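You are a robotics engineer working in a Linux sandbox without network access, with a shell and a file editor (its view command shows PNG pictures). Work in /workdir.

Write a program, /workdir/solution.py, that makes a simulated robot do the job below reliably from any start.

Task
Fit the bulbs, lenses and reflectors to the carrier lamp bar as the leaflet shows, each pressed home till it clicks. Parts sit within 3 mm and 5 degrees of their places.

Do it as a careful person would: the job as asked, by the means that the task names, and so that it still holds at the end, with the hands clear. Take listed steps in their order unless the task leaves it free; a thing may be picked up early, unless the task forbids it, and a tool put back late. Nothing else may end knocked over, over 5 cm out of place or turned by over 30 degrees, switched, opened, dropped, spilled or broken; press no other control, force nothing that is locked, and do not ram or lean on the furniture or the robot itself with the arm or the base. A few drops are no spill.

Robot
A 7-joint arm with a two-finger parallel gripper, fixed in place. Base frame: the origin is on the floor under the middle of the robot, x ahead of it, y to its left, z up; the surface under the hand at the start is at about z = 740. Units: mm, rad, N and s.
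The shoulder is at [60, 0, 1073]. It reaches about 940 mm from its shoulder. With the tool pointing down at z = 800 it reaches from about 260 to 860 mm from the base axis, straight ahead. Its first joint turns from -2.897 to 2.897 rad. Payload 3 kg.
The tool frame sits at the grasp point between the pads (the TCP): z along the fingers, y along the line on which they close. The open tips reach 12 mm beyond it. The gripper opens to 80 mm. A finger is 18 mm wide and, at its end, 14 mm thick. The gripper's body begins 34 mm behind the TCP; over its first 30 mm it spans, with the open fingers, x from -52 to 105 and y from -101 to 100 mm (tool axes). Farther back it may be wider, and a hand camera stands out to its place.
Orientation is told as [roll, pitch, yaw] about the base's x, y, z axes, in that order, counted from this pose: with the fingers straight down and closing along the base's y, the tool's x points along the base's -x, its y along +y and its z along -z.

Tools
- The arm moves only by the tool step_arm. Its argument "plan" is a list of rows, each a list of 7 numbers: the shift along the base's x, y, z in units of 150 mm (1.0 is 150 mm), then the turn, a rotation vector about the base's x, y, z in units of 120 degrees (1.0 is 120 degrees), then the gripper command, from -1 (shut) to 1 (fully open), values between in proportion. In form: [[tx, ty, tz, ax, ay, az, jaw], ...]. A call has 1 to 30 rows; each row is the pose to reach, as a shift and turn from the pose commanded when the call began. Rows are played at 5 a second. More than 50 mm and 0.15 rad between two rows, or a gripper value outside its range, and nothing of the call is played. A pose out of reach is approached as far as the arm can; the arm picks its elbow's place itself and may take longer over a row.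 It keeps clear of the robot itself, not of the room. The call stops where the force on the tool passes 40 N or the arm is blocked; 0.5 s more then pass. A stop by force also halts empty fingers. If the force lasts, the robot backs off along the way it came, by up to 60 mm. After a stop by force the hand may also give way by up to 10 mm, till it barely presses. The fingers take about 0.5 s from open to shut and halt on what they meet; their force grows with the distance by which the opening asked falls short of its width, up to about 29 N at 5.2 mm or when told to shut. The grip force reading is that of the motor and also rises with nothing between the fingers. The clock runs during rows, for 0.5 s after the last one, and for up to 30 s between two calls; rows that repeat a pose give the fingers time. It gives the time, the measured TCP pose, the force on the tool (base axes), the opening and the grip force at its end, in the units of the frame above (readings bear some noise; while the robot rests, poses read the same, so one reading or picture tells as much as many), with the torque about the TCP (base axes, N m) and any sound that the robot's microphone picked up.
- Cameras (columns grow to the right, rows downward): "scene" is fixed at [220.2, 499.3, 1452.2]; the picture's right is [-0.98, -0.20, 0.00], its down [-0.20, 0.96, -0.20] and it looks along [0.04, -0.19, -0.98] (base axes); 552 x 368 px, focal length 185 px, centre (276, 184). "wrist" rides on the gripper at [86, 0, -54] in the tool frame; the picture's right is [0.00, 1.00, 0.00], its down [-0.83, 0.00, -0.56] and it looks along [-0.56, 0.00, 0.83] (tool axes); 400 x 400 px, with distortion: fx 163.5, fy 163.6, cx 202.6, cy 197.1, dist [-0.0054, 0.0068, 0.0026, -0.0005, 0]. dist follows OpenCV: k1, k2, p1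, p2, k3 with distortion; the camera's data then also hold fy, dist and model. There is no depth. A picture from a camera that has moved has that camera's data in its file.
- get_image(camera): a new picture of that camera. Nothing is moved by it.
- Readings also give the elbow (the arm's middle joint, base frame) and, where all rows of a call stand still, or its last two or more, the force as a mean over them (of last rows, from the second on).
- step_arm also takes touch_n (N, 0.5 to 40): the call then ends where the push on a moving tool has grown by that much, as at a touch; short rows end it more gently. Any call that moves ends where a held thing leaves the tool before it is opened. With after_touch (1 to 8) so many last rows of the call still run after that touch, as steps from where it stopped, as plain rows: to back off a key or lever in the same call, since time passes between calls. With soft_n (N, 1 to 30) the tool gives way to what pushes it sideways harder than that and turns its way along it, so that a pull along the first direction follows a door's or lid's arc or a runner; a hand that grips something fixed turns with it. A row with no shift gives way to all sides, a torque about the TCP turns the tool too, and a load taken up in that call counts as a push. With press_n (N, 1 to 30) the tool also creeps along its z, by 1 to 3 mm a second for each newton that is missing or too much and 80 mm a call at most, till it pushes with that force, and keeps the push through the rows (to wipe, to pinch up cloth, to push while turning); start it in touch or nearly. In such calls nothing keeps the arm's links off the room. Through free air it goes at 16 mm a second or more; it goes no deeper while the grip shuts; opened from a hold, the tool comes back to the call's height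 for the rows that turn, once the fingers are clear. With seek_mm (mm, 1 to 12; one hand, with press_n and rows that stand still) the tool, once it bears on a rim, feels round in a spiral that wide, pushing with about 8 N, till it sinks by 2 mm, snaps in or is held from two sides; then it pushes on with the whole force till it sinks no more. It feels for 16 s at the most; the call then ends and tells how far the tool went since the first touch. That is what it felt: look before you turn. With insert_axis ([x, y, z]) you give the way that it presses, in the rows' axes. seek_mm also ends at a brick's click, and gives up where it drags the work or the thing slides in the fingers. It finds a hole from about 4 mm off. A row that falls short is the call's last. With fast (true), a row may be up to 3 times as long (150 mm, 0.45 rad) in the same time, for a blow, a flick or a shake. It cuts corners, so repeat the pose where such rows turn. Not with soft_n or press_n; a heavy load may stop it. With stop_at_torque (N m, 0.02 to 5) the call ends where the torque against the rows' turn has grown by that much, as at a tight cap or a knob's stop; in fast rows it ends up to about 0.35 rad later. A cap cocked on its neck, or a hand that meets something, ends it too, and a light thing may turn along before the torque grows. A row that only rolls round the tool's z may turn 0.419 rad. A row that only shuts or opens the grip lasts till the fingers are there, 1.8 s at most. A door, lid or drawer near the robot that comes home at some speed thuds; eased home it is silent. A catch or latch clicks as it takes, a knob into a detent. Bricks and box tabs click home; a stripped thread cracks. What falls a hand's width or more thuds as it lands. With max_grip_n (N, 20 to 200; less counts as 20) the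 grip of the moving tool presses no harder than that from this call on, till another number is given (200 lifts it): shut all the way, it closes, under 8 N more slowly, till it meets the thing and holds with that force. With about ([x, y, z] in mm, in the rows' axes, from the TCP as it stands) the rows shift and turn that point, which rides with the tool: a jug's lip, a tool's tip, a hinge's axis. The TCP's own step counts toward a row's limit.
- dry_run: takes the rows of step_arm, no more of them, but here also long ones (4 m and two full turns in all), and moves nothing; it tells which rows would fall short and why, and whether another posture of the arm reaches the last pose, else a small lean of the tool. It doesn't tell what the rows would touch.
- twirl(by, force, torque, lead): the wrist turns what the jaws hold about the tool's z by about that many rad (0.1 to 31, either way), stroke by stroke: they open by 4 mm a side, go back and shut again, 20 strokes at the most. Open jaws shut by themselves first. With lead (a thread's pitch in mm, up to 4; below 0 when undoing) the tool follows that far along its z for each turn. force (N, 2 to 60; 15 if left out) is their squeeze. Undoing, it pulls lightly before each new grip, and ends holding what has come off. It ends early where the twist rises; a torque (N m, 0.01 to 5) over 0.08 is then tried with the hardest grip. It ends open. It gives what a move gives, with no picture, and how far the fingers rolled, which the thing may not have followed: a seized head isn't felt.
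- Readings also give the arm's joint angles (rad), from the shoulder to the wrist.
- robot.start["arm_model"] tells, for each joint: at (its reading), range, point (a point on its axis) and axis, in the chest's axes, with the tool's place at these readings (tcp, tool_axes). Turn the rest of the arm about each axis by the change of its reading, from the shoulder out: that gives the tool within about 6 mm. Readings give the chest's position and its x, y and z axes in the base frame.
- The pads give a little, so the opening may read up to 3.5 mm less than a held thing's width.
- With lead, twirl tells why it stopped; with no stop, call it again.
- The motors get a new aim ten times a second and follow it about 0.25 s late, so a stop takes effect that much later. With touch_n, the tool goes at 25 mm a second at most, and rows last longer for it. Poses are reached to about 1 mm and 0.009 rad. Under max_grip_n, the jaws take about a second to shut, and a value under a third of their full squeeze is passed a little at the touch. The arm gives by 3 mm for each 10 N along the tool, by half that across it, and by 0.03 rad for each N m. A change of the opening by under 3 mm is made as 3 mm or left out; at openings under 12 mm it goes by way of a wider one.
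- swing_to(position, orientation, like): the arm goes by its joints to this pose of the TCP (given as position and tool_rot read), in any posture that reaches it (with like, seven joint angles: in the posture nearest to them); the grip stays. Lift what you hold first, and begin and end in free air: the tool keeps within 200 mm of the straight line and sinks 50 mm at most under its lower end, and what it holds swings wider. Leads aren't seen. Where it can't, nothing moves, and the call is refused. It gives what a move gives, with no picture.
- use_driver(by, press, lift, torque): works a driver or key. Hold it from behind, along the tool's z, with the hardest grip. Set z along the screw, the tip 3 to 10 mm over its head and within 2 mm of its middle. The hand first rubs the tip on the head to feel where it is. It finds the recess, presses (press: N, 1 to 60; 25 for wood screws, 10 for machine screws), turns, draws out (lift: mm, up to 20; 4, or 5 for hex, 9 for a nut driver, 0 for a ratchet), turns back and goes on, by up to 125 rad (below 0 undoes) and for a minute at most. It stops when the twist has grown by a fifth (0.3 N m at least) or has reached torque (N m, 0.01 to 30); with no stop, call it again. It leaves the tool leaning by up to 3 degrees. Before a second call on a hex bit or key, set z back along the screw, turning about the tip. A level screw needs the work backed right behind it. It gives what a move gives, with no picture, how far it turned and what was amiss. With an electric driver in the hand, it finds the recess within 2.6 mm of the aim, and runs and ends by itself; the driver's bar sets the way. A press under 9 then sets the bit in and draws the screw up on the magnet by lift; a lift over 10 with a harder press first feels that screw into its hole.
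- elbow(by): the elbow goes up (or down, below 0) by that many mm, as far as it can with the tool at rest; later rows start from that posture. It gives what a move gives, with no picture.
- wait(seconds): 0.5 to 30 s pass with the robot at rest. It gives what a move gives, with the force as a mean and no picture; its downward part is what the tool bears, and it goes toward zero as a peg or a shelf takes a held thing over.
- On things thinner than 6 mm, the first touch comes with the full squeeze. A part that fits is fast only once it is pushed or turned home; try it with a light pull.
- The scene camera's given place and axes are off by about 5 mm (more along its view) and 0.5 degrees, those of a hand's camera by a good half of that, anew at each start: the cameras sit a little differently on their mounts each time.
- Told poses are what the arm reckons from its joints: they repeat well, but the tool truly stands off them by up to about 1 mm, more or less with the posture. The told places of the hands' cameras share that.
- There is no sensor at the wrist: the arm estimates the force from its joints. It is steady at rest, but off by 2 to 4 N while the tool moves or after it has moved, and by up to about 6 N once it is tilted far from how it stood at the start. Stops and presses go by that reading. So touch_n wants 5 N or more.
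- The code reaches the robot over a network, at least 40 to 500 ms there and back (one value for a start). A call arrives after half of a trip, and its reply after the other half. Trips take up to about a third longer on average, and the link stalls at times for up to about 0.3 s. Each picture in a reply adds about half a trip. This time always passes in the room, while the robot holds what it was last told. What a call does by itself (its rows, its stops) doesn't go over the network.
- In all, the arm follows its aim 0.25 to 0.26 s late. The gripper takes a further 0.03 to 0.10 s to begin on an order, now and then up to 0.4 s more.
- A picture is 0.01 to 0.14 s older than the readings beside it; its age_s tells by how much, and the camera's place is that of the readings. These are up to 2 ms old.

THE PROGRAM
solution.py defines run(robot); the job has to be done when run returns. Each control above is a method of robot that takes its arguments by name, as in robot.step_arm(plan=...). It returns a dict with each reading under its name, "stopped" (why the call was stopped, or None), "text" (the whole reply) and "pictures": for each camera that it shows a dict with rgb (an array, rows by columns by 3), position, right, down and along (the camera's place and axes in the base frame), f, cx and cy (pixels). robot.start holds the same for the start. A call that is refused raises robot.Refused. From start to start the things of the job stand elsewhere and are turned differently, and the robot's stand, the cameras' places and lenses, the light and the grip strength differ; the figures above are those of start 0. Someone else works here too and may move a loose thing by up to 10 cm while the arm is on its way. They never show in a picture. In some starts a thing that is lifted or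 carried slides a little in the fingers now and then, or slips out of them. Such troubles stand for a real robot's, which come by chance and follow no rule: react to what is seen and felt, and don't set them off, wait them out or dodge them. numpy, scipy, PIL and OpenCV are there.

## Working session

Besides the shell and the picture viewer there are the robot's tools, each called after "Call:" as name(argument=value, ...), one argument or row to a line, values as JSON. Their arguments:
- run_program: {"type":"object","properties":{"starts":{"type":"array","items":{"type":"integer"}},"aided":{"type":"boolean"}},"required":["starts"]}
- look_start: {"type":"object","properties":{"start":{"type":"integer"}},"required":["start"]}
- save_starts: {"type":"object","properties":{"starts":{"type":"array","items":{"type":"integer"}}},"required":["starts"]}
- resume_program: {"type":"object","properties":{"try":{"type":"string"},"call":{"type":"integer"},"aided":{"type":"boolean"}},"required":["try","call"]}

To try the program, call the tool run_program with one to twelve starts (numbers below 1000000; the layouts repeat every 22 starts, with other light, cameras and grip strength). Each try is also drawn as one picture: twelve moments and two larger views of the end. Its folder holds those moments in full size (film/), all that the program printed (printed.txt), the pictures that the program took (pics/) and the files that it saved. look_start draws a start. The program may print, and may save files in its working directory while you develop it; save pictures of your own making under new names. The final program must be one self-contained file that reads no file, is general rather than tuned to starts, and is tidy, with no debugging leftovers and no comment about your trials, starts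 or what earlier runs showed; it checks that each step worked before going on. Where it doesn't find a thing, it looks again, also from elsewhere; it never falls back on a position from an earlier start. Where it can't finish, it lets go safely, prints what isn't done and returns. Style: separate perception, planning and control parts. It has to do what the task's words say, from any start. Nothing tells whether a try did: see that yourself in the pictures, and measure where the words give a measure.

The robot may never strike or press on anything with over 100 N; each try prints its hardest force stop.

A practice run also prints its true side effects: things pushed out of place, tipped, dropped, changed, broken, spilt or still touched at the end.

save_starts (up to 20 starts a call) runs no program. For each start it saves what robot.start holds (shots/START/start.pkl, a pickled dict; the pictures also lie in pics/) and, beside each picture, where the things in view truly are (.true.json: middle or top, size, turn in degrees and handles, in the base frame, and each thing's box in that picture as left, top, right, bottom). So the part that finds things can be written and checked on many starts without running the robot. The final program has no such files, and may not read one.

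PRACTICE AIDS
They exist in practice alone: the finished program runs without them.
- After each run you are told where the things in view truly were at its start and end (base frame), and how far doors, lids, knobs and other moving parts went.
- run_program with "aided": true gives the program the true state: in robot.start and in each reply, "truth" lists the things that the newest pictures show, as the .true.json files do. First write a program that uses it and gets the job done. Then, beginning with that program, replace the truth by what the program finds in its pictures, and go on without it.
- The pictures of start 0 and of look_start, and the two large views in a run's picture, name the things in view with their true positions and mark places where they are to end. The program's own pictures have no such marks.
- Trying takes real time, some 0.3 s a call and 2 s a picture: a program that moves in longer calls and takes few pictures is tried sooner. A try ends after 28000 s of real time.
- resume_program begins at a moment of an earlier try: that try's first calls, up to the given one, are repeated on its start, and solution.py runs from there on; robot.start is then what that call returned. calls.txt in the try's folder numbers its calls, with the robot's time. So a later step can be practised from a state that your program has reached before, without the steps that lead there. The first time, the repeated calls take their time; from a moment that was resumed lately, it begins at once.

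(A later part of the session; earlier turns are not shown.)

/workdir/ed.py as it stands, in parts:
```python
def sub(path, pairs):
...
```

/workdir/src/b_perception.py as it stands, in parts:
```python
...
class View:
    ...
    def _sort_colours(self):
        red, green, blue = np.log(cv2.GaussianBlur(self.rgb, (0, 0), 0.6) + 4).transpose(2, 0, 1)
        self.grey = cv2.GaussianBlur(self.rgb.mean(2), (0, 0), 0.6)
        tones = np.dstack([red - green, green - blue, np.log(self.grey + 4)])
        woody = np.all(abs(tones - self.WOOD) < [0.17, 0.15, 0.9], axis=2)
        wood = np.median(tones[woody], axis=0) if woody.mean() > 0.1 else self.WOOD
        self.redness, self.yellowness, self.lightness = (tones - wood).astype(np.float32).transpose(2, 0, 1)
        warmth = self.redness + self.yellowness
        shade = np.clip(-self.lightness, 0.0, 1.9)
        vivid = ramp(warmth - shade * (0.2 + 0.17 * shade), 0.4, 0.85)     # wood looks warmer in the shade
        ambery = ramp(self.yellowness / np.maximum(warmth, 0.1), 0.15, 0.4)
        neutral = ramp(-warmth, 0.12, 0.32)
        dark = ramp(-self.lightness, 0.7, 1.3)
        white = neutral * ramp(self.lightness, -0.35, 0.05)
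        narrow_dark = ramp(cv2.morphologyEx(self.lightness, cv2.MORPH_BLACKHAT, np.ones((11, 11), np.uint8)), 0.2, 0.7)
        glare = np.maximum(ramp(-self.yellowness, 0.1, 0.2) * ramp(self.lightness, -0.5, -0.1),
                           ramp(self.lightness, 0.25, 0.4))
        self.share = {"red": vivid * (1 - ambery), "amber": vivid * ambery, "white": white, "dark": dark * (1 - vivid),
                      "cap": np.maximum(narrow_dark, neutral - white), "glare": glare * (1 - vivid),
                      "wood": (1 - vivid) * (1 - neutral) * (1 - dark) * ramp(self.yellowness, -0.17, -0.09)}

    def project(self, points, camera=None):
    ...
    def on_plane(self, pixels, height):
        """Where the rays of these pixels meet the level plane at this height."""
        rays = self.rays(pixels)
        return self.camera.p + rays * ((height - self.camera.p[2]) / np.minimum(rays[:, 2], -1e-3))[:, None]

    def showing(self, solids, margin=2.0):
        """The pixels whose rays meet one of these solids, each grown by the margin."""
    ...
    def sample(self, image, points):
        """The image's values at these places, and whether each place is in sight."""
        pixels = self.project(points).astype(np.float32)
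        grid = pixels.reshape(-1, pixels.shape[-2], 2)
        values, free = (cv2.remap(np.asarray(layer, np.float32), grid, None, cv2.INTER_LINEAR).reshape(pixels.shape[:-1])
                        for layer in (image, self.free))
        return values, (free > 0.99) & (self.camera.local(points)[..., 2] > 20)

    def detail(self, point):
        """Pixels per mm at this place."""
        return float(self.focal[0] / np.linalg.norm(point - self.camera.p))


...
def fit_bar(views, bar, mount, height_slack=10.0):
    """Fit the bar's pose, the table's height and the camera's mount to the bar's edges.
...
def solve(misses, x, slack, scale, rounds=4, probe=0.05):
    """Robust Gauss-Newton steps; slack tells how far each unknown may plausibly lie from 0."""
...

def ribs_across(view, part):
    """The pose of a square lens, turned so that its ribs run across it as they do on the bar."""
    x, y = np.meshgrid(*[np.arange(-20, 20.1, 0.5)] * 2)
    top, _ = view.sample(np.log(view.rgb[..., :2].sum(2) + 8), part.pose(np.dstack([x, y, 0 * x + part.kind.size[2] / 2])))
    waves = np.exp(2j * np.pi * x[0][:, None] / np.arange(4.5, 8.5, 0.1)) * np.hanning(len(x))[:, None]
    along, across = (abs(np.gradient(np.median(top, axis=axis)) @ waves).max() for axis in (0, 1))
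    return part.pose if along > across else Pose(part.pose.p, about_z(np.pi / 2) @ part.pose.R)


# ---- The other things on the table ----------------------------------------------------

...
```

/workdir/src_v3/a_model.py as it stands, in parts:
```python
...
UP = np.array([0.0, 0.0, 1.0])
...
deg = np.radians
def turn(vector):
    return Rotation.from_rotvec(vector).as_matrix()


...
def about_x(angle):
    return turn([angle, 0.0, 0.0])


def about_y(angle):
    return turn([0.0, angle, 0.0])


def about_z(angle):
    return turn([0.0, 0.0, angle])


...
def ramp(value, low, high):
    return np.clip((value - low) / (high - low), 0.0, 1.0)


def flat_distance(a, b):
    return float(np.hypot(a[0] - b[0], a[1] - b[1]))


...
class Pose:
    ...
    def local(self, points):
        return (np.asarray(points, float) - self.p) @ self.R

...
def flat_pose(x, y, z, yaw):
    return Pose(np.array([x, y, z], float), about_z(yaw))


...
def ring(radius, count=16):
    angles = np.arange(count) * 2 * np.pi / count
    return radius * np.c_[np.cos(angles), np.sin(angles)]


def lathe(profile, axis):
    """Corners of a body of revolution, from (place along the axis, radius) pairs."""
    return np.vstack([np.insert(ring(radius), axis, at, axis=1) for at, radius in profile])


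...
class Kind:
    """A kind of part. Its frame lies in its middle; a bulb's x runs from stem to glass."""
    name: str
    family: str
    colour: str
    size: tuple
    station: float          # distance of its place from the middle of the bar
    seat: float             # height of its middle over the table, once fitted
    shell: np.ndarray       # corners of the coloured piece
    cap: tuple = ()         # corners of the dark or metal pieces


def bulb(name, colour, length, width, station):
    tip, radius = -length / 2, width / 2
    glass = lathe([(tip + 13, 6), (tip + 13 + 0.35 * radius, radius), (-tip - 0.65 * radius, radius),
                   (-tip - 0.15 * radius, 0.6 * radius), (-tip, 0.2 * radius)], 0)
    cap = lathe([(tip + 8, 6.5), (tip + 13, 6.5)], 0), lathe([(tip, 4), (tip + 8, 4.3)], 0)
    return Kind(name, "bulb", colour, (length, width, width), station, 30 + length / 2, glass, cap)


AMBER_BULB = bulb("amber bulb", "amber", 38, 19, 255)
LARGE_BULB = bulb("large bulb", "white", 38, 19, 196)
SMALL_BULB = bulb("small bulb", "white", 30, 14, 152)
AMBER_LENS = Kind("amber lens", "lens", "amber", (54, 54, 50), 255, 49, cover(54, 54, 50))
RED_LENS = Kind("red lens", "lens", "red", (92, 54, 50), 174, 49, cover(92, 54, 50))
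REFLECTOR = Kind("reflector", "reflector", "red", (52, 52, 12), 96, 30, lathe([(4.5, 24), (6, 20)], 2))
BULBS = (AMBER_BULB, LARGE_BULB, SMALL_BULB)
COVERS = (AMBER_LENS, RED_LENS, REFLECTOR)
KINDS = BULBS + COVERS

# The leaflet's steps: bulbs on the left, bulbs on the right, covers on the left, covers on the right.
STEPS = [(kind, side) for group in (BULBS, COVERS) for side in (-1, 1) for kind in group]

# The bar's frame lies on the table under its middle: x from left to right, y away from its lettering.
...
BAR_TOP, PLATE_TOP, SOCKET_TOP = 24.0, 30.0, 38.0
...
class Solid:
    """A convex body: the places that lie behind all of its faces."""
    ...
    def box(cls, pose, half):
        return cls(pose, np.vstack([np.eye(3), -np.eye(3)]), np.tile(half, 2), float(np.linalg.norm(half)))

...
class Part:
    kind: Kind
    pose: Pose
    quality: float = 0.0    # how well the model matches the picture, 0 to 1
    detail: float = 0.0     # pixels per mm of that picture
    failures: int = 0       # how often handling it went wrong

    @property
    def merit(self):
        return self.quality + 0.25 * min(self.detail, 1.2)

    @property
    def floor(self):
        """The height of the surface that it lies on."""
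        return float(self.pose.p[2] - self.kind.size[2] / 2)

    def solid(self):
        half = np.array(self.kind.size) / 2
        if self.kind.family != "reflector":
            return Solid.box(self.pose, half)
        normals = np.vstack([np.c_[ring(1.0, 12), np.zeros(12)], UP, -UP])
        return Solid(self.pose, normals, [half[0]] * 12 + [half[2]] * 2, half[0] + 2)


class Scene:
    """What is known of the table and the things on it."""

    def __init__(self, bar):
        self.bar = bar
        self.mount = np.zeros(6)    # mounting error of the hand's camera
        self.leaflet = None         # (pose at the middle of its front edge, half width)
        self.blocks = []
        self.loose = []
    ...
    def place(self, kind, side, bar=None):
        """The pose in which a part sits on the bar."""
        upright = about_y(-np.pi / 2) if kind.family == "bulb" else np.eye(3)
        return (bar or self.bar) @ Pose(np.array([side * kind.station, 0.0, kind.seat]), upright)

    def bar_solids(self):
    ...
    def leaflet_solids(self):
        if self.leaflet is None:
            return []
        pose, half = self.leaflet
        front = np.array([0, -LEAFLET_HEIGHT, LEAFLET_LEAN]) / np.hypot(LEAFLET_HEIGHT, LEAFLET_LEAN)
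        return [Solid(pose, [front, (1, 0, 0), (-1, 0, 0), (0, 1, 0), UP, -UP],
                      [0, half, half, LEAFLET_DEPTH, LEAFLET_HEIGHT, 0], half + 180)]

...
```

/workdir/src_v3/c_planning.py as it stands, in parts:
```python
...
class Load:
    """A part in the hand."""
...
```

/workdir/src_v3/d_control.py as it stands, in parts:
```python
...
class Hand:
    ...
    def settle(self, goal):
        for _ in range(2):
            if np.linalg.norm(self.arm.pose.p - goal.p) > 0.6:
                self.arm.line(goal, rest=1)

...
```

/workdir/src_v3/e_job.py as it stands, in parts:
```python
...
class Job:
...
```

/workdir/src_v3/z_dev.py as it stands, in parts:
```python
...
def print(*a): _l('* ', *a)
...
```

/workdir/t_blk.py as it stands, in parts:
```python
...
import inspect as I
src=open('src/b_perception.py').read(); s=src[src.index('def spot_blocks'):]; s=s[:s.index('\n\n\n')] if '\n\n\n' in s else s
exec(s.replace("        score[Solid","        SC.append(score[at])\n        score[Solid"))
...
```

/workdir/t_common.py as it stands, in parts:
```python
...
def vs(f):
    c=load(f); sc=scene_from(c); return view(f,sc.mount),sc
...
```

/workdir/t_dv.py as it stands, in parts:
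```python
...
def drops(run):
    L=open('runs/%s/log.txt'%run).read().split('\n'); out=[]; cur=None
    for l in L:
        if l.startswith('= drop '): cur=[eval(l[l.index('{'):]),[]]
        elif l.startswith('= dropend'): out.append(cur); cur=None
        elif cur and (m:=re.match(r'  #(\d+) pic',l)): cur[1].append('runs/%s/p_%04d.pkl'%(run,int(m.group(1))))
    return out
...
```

```bash
cd /workdir && export OMP_NUM_THREADS=1 OPENBLAS_NUM_THREADS=1
python - <<'EOF'
from ed import sub
sub('src/a_model.py',[
('''    cap: tuple = ()         # corners of the dark or metal pieces
''','''    cap: tuple = ()         # corners of the dark or metal pieces

    def depth(self, facing):
        """How far its lowest point lies under its middle, when it is turned like this."""
        if self.family == "reflector":
            return float(-(REFLECTOR_BODY @ facing[2]).min())
        return float(abs(facing[2]) @ self.size / 2)

    def turns_needed(self, facing):
        """How many quarter turns by the hand bring it upright, from the face on which it would settle."""
        axis = abs(facing[2]).argmax()
        if axis == 2:
            return 0 if facing[2, 2] > 0 else 2
        return 1 if self.size[1 - axis] < 80 else 2
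'''),
('''BULBS = (AMBER_BULB''','''REFLECTOR_BODY = lathe([(-6, 26), (4.5, 26), (6, 20)], 2)
BULBS = (AMBER_BULB'''),
('''KINDS = BULBS + COVERS
''','''KINDS = BULBS + COVERS

# The ways in which a part may lie: upright, on an end, on a side and upside down.
LIES = (np.eye(3), about_y(np.pi / 2), about_y(-np.pi / 2), about_x(np.pi / 2), about_x(-np.pi / 2), about_y(np.pi))
'''),
(('    failures: int = 0','class Scene:'),'''    failures: int = 0       # how often handling it went wrong
    upset: bool = False     # it is tipped over, leans or lies on something
    doubtful: bool = False  # it may be upset; its pose is only a guess

    @property
    def merit(self):
        return self.quality + 0.25 * min(self.detail, 1.2)

    def solid(self):
        half = np.array(self.kind.size) / 2
        if self.kind.family != "reflector":
            return Solid.box(self.pose, half)
        normals = np.vstack([np.c_[ring(1.0, 12), np.zeros(12)], UP, -UP])
        return Solid(self.pose, normals, [half[0]] * 12 + [half[2]] * 2, half[0] + 2)


'''),
])
sub('src/b_perception.py',[
(('def ribs_across','# ---- The other things'),'''def face_grid(kind, x, y, face):
    """Points on the top of a lens (face 1) or across its open side (face -1), in its own frame."""
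    x, y = np.meshgrid(x, y)
    return np.dstack([x, y, np.full(x.shape, face * kind.size[2] / 2)])


def ribbing(view, kind, pose):
    """How strongly the top of a lens shows ribs that run across it."""
    x = np.arange(7 - kind.size[0] / 2, kind.size[0] / 2 - 6.9, 0.5)
    grid = face_grid(kind, x, np.arange(-20, 20.1, 1.0), 1)
    top, seen = view.sample(np.log(view.rgb[..., :2].sum(2) + 8), pose(grid))
    waves = np.exp(2j * np.pi * x[:, None] / np.arange(4.5, 8.5, 0.05)) * np.hanning(len(x))[:, None]
    return float(abs(np.gradient(np.median(top, axis=0)) @ waves).max() / len(x)) if seen.all() else 0.0


def ribs_across(view, part):
    """The pose of a square lens, turned so that its ribs run across it as they do on the bar."""
    return max(part.pose, part.pose @ flat_pose(0, 0, 0, np.pi / 2), key=lambda pose: ribbing(view, part.kind, pose))


# ---- Covers that have been upset ------------------------------------------------------

COMPASS = ring(1.0, 24)


@dataclass(frozen=True, eq=False)
class Silhouette:
    """A patch of a picture that no known thing accounts for, told by how far it extends in each direction."""
    view: View
    colour: str
    middle: np.ndarray
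    area: float             # as if it lay across the view at the height of the bar, mm^2
    extent: np.ndarray
    whole: np.ndarray       # for each direction, whether nothing hides its edge

    def misses(self, kind, pose):
        corners = REFLECTOR_BODY if self.colour == "dark" else kind.shell
        miss = (self.view.project(pose(corners)) @ COMPASS.T).max(0) - self.extent
        return np.where(self.whole, miss, np.minimum(miss, 0))


def silhouettes(view, scene, colour, without=()):
    """The patches of a colour that are large enough for a cover and belong to no known thing."""
    known = [part for part in scene.loose if part not in without and not part.doubtful]
    known += [Part(kind, scene.place(kind, side)) for kind, side in scene.fitted]
    alike = [part.solid() for part in known if colour in (part.kind.colour, "dark")] + scene.leaflet_solids()
    share = view.share[colour]
    if colour == "dark":
        alike, share = alike + scene.bar_solids(), view.share["black"]
    mask = (share > 0.5) & view.free & ~view.showing(alike, 3.0)
    mask = cv2.morphologyEx(mask.astype(np.uint8), cv2.MORPH_CLOSE, np.ones((3, 3), np.uint8))
    mask = cv2.morphologyEx(mask, cv2.MORPH_OPEN, np.ones((7, 7) if colour == "dark" else (2, 2), np.uint8))
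    clear = view.free & ~(view.showing(alike + [part.solid() for part in known], 3.0) & (mask == 0))
    clear = cv2.erode(clear.astype(np.uint8), np.ones((5, 5), np.uint8), borderValue=0) > 0
    found = []
    for contour in cv2.findContours(mask, cv2.RETR_EXTERNAL, cv2.CHAIN_APPROX_SIMPLE)[0]:
        hull = cv2.convexHull(contour)[:, 0]
        middle, reach = (hull.min(0) + hull.max(0)) / 2, hull @ COMPASS.T
        area = cv2.contourArea(hull) / view.detail(view.on_plane(middle, scene.table + BAR_TOP)[0]) ** 2
        if 300 < area < (4500 if colour == "dark" else 25000) and cv2.contourArea(contour) > 60:
            columns, rows = hull[reach.argmax(0)].T
            found.append(Silhouette(view, colour, middle, area, reach.max(0) + 0.3, clear[rows, columns]))
    return found


def spot_strays(view, scene, kind):
    """Places on the table or the bar where an upset cover of this kind may lie."""
    colours = (kind.colour, "dark") if kind is REFLECTOR else (kind.colour,)
    spots = [view.on_plane(patch.middle, scene.table + kind.size[2] / 2)[0] for colour in colours
             for patch in silhouettes(view, scene, colour) if patch.area > 900 and patch.whole.mean() > 0.4]
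    return [spot for spot in spots if flat_distance(spot, view.camera.p) < view.camera.p[2] - spot[2]
            and np.all(abs(scene.bar.local(spot)[:2]) < (560, 280))]


def hollowness(view, kind, pose):
    """How much darker the open side of a lens is than its rim; None if that side isn't in view."""
    half_x, half_y = np.array(kind.size[:2]) / 2

    def brightness(x, y):
        return view.sample(np.log(view.rgb[..., 0] + 8), pose(face_grid(kind, x, y, -1)))

    sight = pose.local(view.camera.p) + kind.size[2] / 2 * UP
    x, y, band = np.linspace(8 - half_x, half_x - 8, 14), np.linspace(8 - half_y, half_y - 8, 14), np.arange(0.5, 5)
    inside, seen = brightness(x, y)
    if sight[2] > -0.3 * np.linalg.norm(sight) or not seen.all():
        return None
    rims = [np.median(brightness(x, side * (half_y - band))[0].max(0)) for side in (-1, 1)]
    rims += [np.median(brightness(side * (half_x - band), y)[0].max(1)) for side in (-1, 1)]
    return float(sorted(rims)[1] - np.percentile(inside, 25))


def measure_cover(views, scene, part):
    """The pose of a cover that may lie in any way, from views of several sides; None if it isn't there."""
    kind, patches = part.kind, []
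    for view in views:
        aim, reach = view.project(part.pose.p), 60 * view.detail(part.pose.p)
        for colour in (kind.colour, "dark") if kind is REFLECTOR else (kind.colour,):
            near = [patch for patch in silhouettes(view, scene, colour, (part,))
                    if np.linalg.norm(patch.middle - aim) < reach]
            if near:
                patches.append(max(near, key=lambda patch: patch.area / (reach + 3 * np.linalg.norm(patch.middle - aim))))
                break
    if len(patches) < 2:
        return None

    def misses(pose):
        return np.concatenate([patch.misses(kind, pose) for patch in patches])

    def misfit(pose):
        cost = np.log1p(np.square(misses(pose) / 1.5)).mean()
        if kind is REFLECTOR:   # it is red from the front and dark from behind
            fronts = [pose.local(patch.view.camera.p)[2] * (-1 if patch.colour == "dark" else 1) for patch in patches]
            cost += np.mean(np.array(fronts) < -40)
        return cost

    def refined(pose):
        def moved(x):
            return Pose(pose.p + x[:3], turn(x[3:] / 30) @ pose.R)
        for scale in (5.0, 1.5):
            pose = moved(solve(lambda x: misses(moved(x)), np.zeros(6), np.full(6, 10.0), scale, rounds=6, probe=0.3))
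        return pose

    def look_of(pose):
        """How well a lens in this pose has its ribs and its hollow where the pictures show them."""
        hollow = [value for view in views if (value := hollowness(view, kind, pose)) is not None]
        ribs = [ribbing(view, kind, pose) for view in views if pose.local(view.camera.p)[2] > 80]
        return (2 * min(max(hollow) - 0.4, 0.6) if hollow else 0.0) + (ramp(max(ribs), 0.001, 0.003) - 0.3 if ribs else 0.0)

    rays = np.array([patch.view.rays(patch.middle)[0] for patch in patches])
    across = np.eye(3) - rays[:, :, None] * rays[:, None] / np.square(rays).sum(1)[:, None, None]
    middle = np.linalg.solve(across.sum(0) + 0.01 * np.eye(3), 0.01 * part.pose.p + sum(
        flatten @ patch.view.camera.p for flatten, patch in zip(across, patches)))
    seeds = [Pose(middle, about_z(deg(yaw)) @ about_y(deg(tip)) @ about_z(deg(spin))) for yaw in range(0, 360, 30)
             for tip in range(0, 181, 30) for spin in ((0,) if kind is REFLECTOR else (0, 45, 90))]
    pose = min(map(refined, sorted(seeds, key=misfit)[:16]), key=misfit)
    if kind.family == "lens":
        # Its outline says little about which side is open.
        turns = Rotation.create_group("O").as_matrix()
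        poses = [refined(Pose(pose.p, pose.R @ R)) for R in turns
                 if (abs(R) @ kind.size)[0] > kind.size[0] - 10 and R[:, 0].sum() > 0]
        pose = max(poses, key=lambda pose: look_of(pose) - misfit(pose))
    whole = np.concatenate([patch.whole for patch in patches])
    DBG.update(locals())
    return pose if (abs(misses(pose))[whole] < 2.5).sum() > max(24, 0.6 * whole.sum()) else None


DBG = {}


'''),
('''                      "cap": np.maximum(narrow_dark, neutral - white), "glare": glare * (1 - vivid),
''','''                      "cap": np.maximum(narrow_dark, neutral - white), "glare": glare * (1 - vivid),
                      "black": ramp(shade * (0.2 + 0.17 * shade) - warmth, 0.2, 0.5) * ramp(shade, 0.2, 0.5),
'''),
])
EOF
cat > t_stray.py <<'EOF'
from t_dv import *
ims=[]
for run in sorted(glob.glob('runs/019*')):
    prev=[]
    for t,fs in drops(run[5:]):
        if len(fs)<2: continue
        V=[vs(f)[0] for f in fs]; sc=vs(fs[0])[1]; kind=[k for k in COVERS if k.name in t['name']][0]; c=np.array(t['centre'],float)
        sc.loose+=prev; part=Part(kind,Pose(np.array([c[0]+10,c[1]-10,sc.table+kind.size[2]/2]),np.eye(3)),doubtful=True); t0=time.time(); DBG.clear()
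        p=measure_cover(V,sc,part); ok=p is not None; p=DBG.get('pose')
        if p is None: print(run[-2:],kind.name,t['tilt'],'NOTHING'); continue
        m=abs(DBG['misses'](p))[DBG['whole']]; ex=''
        if kind.family=='lens': ex='look '+' '.join('%.2f'%x for x in sorted([DBG['look_of'](q) for q in DBG['poses']])[::-1][:5])+' hol '+str([h and round(h,2) for h in (hollowness(v,kind,p) for v in V)])+' rib %.4f'%max(ribbing(v,kind,p) for v in V)
        else: ex=str([q.colour for q in DBG['patches']])
        print(run[-2:],kind.name[:7],'tilt',t['tilt'],'est %.0f'%np.degrees(np.arccos(p.R[2,2])),np.round(p.p-c).astype(int),ok,'n%d in%.2f'%(len(m),(m<2.5).mean()),ex,'seen',[sum(flat_distance(s,c)<40 for s in spot_strays(v,sc,kind)) for v in V],'%.0fs'%(time.time()-t0))
        prev.append(Part(kind,p,upset=True))
EOF
python t_stray.py
```

```text
68 amber l tilt 90 est 94 [2 1 0] True n54 in0.74 look 0.95 0.76 0.00 0.00 0.00 hol [None, 0.93, None] rib 0.0014 seen [1, 1, 1] 1s
68 red len tilt 22 est 19 [-1 -2 -1] True n62 in0.66 look 0.70 0.11 0.01 -0.57 hol [None, None, None] rib 0.0261 seen [1, 1, 1] 1s
70 amber l tilt 180 est 177 [ 1  1 -1] True n72 in0.74 look 1.20 1.20 0.70 0.70 0.32 hol [1.13, 1.18, 2.19] rib 0.0051 seen [1, 1, 1] 1s
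70 red len tilt 0 est 7 [2 0 0] True n68 in0.63 look 0.70 0.41 0.33 -0.60 hol [None, None, None] rib 0.0069 seen [1, 1, 1] 1s
70 reflect tilt 0 est 0 [1 1 5] True n72 in0.97 ['red', 'red', 'red'] seen [1, 1, 1] 1s
70 red len tilt 180 est 173 [2 0 0] True n67 in0.76 look 1.20 0.70 -0.69 -0.73 hol [1.13, 1.14, 1.75] rib 0.0016 seen [1, 1, 1] 1s
70 reflect tilt 0 est 1 [2 1 5] True n72 in0.85 ['red', 'red', 'red'] seen [1, 0, 1] 1s
72 amber l tilt 0 est 3 [ 1 -1  0] False n72 in0.58 look 0.70 0.35 -0.15 -0.15 -0.25 hol [None, None, None] rib 0.0053 seen [1, 1, 1] 1s
72 red len tilt 40 est 33 [ 2 -2  0] True n57 in0.70 look 0.06 -0.30 -0.84 -0.90 hol [None, None, None] rib 0.0017 seen [1, 1, 1] 1s
72 reflect tilt 156 est 152 [ 1  1 -3] True n72 in0.76 ['dark', 'dark', 'dark'] seen [1, 1, 1] 1s
72 amber l tilt 90 est 92 [0 0 3] True n53 in0.70 look 0.06 0.00 0.00 0.00 0.00 hol [None, None, None] rib 0.0016 seen [1, 1, 1] 1s
72 reflect tilt 37 est 39 [ 0 -1  3] True n56 in0.71 ['red', 'red', 'red'] seen [0, 0, 1] 1s
74 amber l tilt 109 est 107 [-1  1  1] True n69 in0.80 look 1.20 1.20 0.34 0.23 0.15 hol [None, None, 1.2] rib 0.0008 seen [1, 1, 1] 1s
74 red len tilt 180 est 167 [-1 -3  3] False n51 in0.57 look 1.20 0.36 -0.73 -0.82 hol [1.06, 1.05, 1.28] rib 0.0033 seen [1, 1, 1] 1s
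74 reflect tilt 38 est 38 [-1 -1  4] True n72 in0.90 ['red', 'red', 'red'] seen [1, 0, 0] 1s
74 amber l tilt 90 est 86 [ 1 -1  1] True n72 in0.74 look 1.20 0.93 0.00 0.00 0.00 hol [None, None, 0.65] rib 0.0032 seen [1, 1, 1] 1s
74 reflect tilt 31 est 30 [-1 -1  4] True n69 in0.81 ['red', 'red', 'red'] seen [0, 1, 0] 1s
75 reflect tilt 180 est 176 [1 0 0] True n72 in1.00 ['dark', 'dark', 'dark'] seen [1, 1, 1] 1s
75 red len tilt 167 est 166 [ 1  0 -1] True n72 in0.65 look 1.20 0.70 -0.87 -1.12 hol [1.27, 1.35, 1.9] rib 0.0025 seen [1, 1, 1] 1s
75 reflector 0 NOTHING
```

```bash
cd /workdir && ls && wc -l src/*.py && cat build.sh && cat src/a_model.py
```

```text
__pycache__
build.sh
cal.pkl
cam.py
cl.sh
col.pkl
col.py
dev
ed.py
exp_drop.py
fitbar.py
lay.py
leaf.pkl
m1.py
mont.py
moved.py
pics
reach.py
runs
shots
show.py
sl.sh
smoke.py
solution.py
src
src_v1
src_v2
src_v3
start0
summ.py
t_acc.py
t_bar0.py
t_bar1.py
t_bar2.py
t_blk.py
t_col.py
t_common.py
t_crop.py
t_dbg.py
t_dense.py
t_dense2.py
t_det.py
t_drop.py
t_dv.py
t_fail.py
t_fit.py
t_fit2.py
t_h.py
t_hm.py
t_l.py
t_leaf.py
t_lost.py
t_near.py
t_parts.py
t_plan.py
t_shape.py
t_sim.py
t_stray.py
t_surv.py
t_var.py
v
   285 src/a_model.py
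   711 src/b_perception.py
   411 src/c_planning.py
   221 src/d_control.py
   295 src/e_job.py
    73 src/z_dev.py
  1996 total
#!/bin/bash
# build.sh [final | extra files]
cd /workdir
if [ "$1" = final ]; then cat src/[a-e]_*.py > solution.py; else cat src/[a-e]_*.py src/z_dev.py "$@" > solution.py; fi
python -m py_compile solution.py && wc -l solution.py
python -u smoke.py
"""Fit the bulbs, lenses and reflectors to the carrier lamp bar.

The file has five parts: geometry and models, perception, planning, control and the job.
Units are mm, rad and N; places are in the robot's base frame unless a name says otherwise.
"""
import itertools
from dataclasses import dataclass, replace

import cv2
import numpy as np
from scipy.ndimage import map_coordinates
from scipy.spatial.transform import Rotation

# ======================================================================================
# Geometry and models
# ======================================================================================

UP = np.array([0.0, 0.0, 1.0])
FINGERS_DOWN = np.diag([-1.0, 1.0, -1.0])
TABLE_GUESS = 740.0
deg = np.radians


def turn(vector):
    return Rotation.from_rotvec(vector).as_matrix()


def turn_of(matrix):
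    return Rotation.from_matrix(matrix).as_rotvec()


def about_x(angle):
    return turn([angle, 0.0, 0.0])


def about_y(angle):
    return turn([0.0, angle, 0.0])


def about_z(angle):
    return turn([0.0, 0.0, angle])


def heading(angle):
    return np.array([np.cos(angle), np.sin(angle), 0.0])


def bearing(vector):
    return float(np.arctan2(vector[1], vector[0]))


def wrap(angle, period=2 * np.pi):
    return (angle + period / 2) % period - period / 2


def ramp(value, low, high):
    return np.clip((value - low) / (high - low), 0.0, 1.0)


def flat_distance(a, b):
    return float(np.hypot(a[0] - b[0], a[1] - b[1]))


def hand_axes(yaw, pitch=0.0, roll=0.0):
    """Tool axes; a positive pitch lifts the camera and points the fingers against the yaw."""
    return about_z(yaw) @ about_x(roll) @ about_y(pitch) @ FINGERS_DOWN


@dataclass(frozen=True, eq=False)
class Pose:
    p: np.ndarray
    R: np.ndarray

    def __call__(self, points):
        return np.asarray(points, float) @ self.R.T + self.p

    def __matmul__(self, other):
        return Pose(self(other.p), self.R @ other.R)

    def inverse(self):
        return Pose(-self.R.T @ self.p, self.R.T)

    def local(self, points):
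        return (np.asarray(points, float) - self.p) @ self.R

    def shifted(self, vector):
        return Pose(self.p + vector, self.R)

    @property
    def yaw(self):
        return bearing(self.R[:, 0])


def flat_pose(x, y, z, yaw):
    return Pose(np.array([x, y, z], float), about_z(yaw))


def box_corners(low, high):
    return np.array(list(itertools.product(*zip(low, high))), float)


def ring(radius, count=16):
    angles = np.arange(count) * 2 * np.pi / count
    return radius * np.c_[np.cos(angles), np.sin(angles)]


def lathe(profile, axis):
    """Corners of a body of revolution, from (place along the axis, radius) pairs."""
    return np.vstack([np.insert(ring(radius), axis, at, axis=1) for at, radius in profile])


def cover(length, width, height, edge=2.0):
    """Corners of a lens: a box with bevelled upper and upright edges."""
    x, y, z = length / 2, width / 2, height / 2
    return np.vstack([box_corners((-x, edge - y, -z), (x, y - edge, z - edge)),
                      box_corners((edge - x, -y, -z), (x - edge, y, z - edge)),
                      box_corners((edge - x, edge - y, z), (x - edge, y - edge, z))])


@dataclass(frozen=True, eq=False)
class Kind:
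    """A kind of part. Its frame lies in its middle; a bulb's x runs from stem to glass."""
    name: str
    family: str
    colour: str
    size: tuple
    station: float          # distance of its place from the middle of the bar
    seat: float             # height of its middle over the table, once fitted
    shell: np.ndarray       # corners of the coloured piece
    cap: tuple = ()         # corners of the dark or metal pieces

    def depth(self, facing):
        """How far its lowest point lies under its middle, when it is turned like this."""
        if self.family == "reflector":
            return float(-(REFLECTOR_BODY @ facing[2]).min())
        return float(abs(facing[2]) @ self.size / 2)

    def turns_needed(self, facing):
        """How many quarter turns by the hand bring it upright, from the face on which it would settle."""
        axis = abs(facing[2]).argmax()
        if axis == 2:
            return 0 if facing[2, 2] > 0 else 2
        return 1 if self.size[1 - axis] < 80 else 2


def bulb(name, colour, length, width, station):
    tip, radius = -length / 2, width / 2
    glass = lathe([(tip + 13, 6), (tip + 13 + 0.35 * radius, radius), (-tip - 0.65 * radius, radius),
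                   (-tip - 0.15 * radius, 0.6 * radius), (-tip, 0.2 * radius)], 0)
    cap = lathe([(tip + 8, 6.5), (tip + 13, 6.5)], 0), lathe([(tip, 4), (tip + 8, 4.3)], 0)
    return Kind(name, "bulb", colour, (length, width, width), station, 30 + length / 2, glass, cap)


AMBER_BULB = bulb("amber bulb", "amber", 38, 19, 255)
LARGE_BULB = bulb("large bulb", "white", 38, 19, 196)
SMALL_BULB = bulb("small bulb", "white", 30, 14, 152)
AMBER_LENS = Kind("amber lens", "lens", "amber", (54, 54, 50), 255, 49, cover(54, 54, 50))
RED_LENS = Kind("red lens", "lens", "red", (92, 54, 50), 174, 49, cover(92, 54, 50))
REFLECTOR = Kind("reflector", "reflector", "red", (52, 52, 12), 96, 30, lathe([(4.5, 24), (6, 20)], 2))
REFLECTOR_BODY = lathe([(-6, 26), (4.5, 26), (6, 20)], 2)
BULBS = (AMBER_BULB, LARGE_BULB, SMALL_BULB)
COVERS = (AMBER_LENS, RED_LENS, REFLECTOR)
KINDS = BULBS + COVERS

# The ways in which a part may lie: upright, on an end, on a side and upside down.
LIES = (np.eye(3), about_y(np.pi / 2), about_y(-np.pi / 2), about_x(np.pi / 2), about_x(-np.pi / 2), about_y(np.pi))

# The leaflet's steps: bulbs on the left, bulbs on the right, covers on the left, covers on the right.
STEPS = [(kind, side) for group in (BULBS, COVERS) for side in (-1, 1) for kind in group]

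# The bar's frame lies on the table under its middle: x from left to right, y away from its lettering.
BAR_HALF = (290.0, 42.0)
BAR_TOP, PLATE_TOP, SOCKET_TOP = 24.0, 30.0, 38.0
PRINT_RISE = 0.5            # the edges that show lie this much over those heights
LABEL_HALF = (65.26, 25.2)
PLATES = ((232.4, 278.0), (132.3, 215.8))
PLATE_HALF_WIDTH = 23.2
SOCKET_RADIUS = 8.5
BULB_GRIP = 55.8            # the least height at which a fitted bulb is held, for the fingers to clear its socket
BLOCK_SIZE, BLOCK_PITCH = (136.0, 40.0, 14.0), 44.0
LEAFLET_HALF_WIDTH, LEAFLET_HEIGHT, LEAFLET_LEAN, LEAFLET_DEPTH = 210.0, 265.0, 134.0, 193.0

# The hand in the tool frame.
CAMERA_AT = np.array([86.0, 0.0, -54.0])
CAMERA_ALONG = np.array([-0.5625, 0.0, 0.8268])
FINGER_TIP, FINGER_HALF_WIDTH = 11.5, 9.0
BODY_BOXES = (((-24, -102, -100), (24, 102, -34)), ((-32, -50, -100), (32, 50, -42)),
              ((-53, -30, -88), (-24, 30, -46)), ((32, -20, -100), (66, 20, -72)),
              ((66, -24, -92), (96, 24, -49)), ((96, -24, -92), (106, 24, -58)))


def finger_boxes(opening):
    """Boxes (low, high) that enclose both fingers, in the tool frame."""
    gap = opening / 2
    pieces = ((0, 14.5, -5, FINGER_TIP), (8, 19, -11, -5), (10, 23, -16, -11), (10, 27, -34, -16))
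    return [((-9, min(s * (gap + a), s * (gap + b)), z0), (9, max(s * (gap + a), s * (gap + b)), z1))
            for s in (-1, 1) for a, b, z0, z1 in pieces]


class Solid:
    """A convex body: the places that lie behind all of its faces."""

    def __init__(self, pose, normals, offsets, radius):
        self.normals = np.asarray(normals, float) @ pose.R.T
        self.offsets = np.asarray(offsets, float) + self.normals @ pose.p
        self.middle, self.radius = pose.p, radius

    @classmethod
    def box(cls, pose, half):
        return cls(pose, np.vstack([np.eye(3), -np.eye(3)]), np.tile(half, 2), float(np.linalg.norm(half)))

    def distance(self, points):
        """At most the true distance, and below 0 inside."""
        return (points @ self.normals.T - self.offsets).max(-1)


@dataclass(eq=False)
class Part:
    kind: Kind
    pose: Pose
    quality: float = 0.0    # how well the model matches the picture, 0 to 1
    detail: float = 0.0     # pixels per mm of that picture
    failures: int = 0       # how often handling it went wrong
    upset: bool = False     # it is tipped over, leans or lies on something
    doubtful: bool = False  # it may be upset; its pose is only a guess

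    @property
    def merit(self):
        return self.quality + 0.25 * min(self.detail, 1.2)

    def solid(self):
        half = np.array(self.kind.size) / 2
        if self.kind.family != "reflector":
            return Solid.box(self.pose, half)
        normals = np.vstack([np.c_[ring(1.0, 12), np.zeros(12)], UP, -UP])
        return Solid(self.pose, normals, [half[0]] * 12 + [half[2]] * 2, half[0] + 2)


class Scene:
    """What is known of the table and the things on it."""

    def __init__(self, bar):
        self.bar = bar
        self.mount = np.zeros(6)    # mounting error of the hand's camera
        self.leaflet = None         # (pose at the middle of its front edge, half width)
        self.blocks = []
        self.loose = []
        self.fitted = []            # (kind, side) of the places that are filled
        self.spots = None           # places on the table where a part may be laid

    @property
    def table(self):
        return float(self.bar.p[2])

    def place(self, kind, side, bar=None):
        """The pose in which a part sits on the bar."""
        upright = about_y(-np.pi / 2) if kind.family == "bulb" else np.eye(3)
        return (bar or self.bar) @ Pose(np.array([side * kind.station, 0.0, kind.seat]), upright)

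    def bar_solids(self):
        def block(x, half_x, half_y, top):
            return Solid.box(self.bar @ flat_pose(x, 0, top / 2, 0), (half_x, half_y, top / 2))
        solids = [block(0, *BAR_HALF, BAR_TOP)]
        for side in (-1, 1):
            solids += [block(side * 205, 73, PLATE_HALF_WIDTH, PLATE_TOP), block(side * 204, 60, 8.5, SOCKET_TOP),
                       block(side * REFLECTOR.station, 4.5, 4.5, 31.5)]
        return solids

    def fitted_solids(self, bar=None):
        return [Part(kind, self.place(kind, side, bar)).solid() for kind, side in self.fitted]

    def leaflet_solids(self):
        if self.leaflet is None:
            return []
        pose, half = self.leaflet
        front = np.array([0, -LEAFLET_HEIGHT, LEAFLET_LEAN]) / np.hypot(LEAFLET_HEIGHT, LEAFLET_LEAN)
        return [Solid(pose, [front, (1, 0, 0), (-1, 0, 0), (0, 1, 0), UP, -UP],
                      [0, half, half, LEAFLET_DEPTH, LEAFLET_HEIGHT, 0], half + 180)]

    def block_solids(self):
        return [Solid.box(pose, np.array(BLOCK_SIZE) / 2) for pose in self.blocks]

    def solids(self, without=()):
        loose = [part.solid() for part in self.loose if part not in without]
        return self.bar_solids() + self.fitted_solids() + self.leaflet_solids() + self.block_solids() + loose
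```

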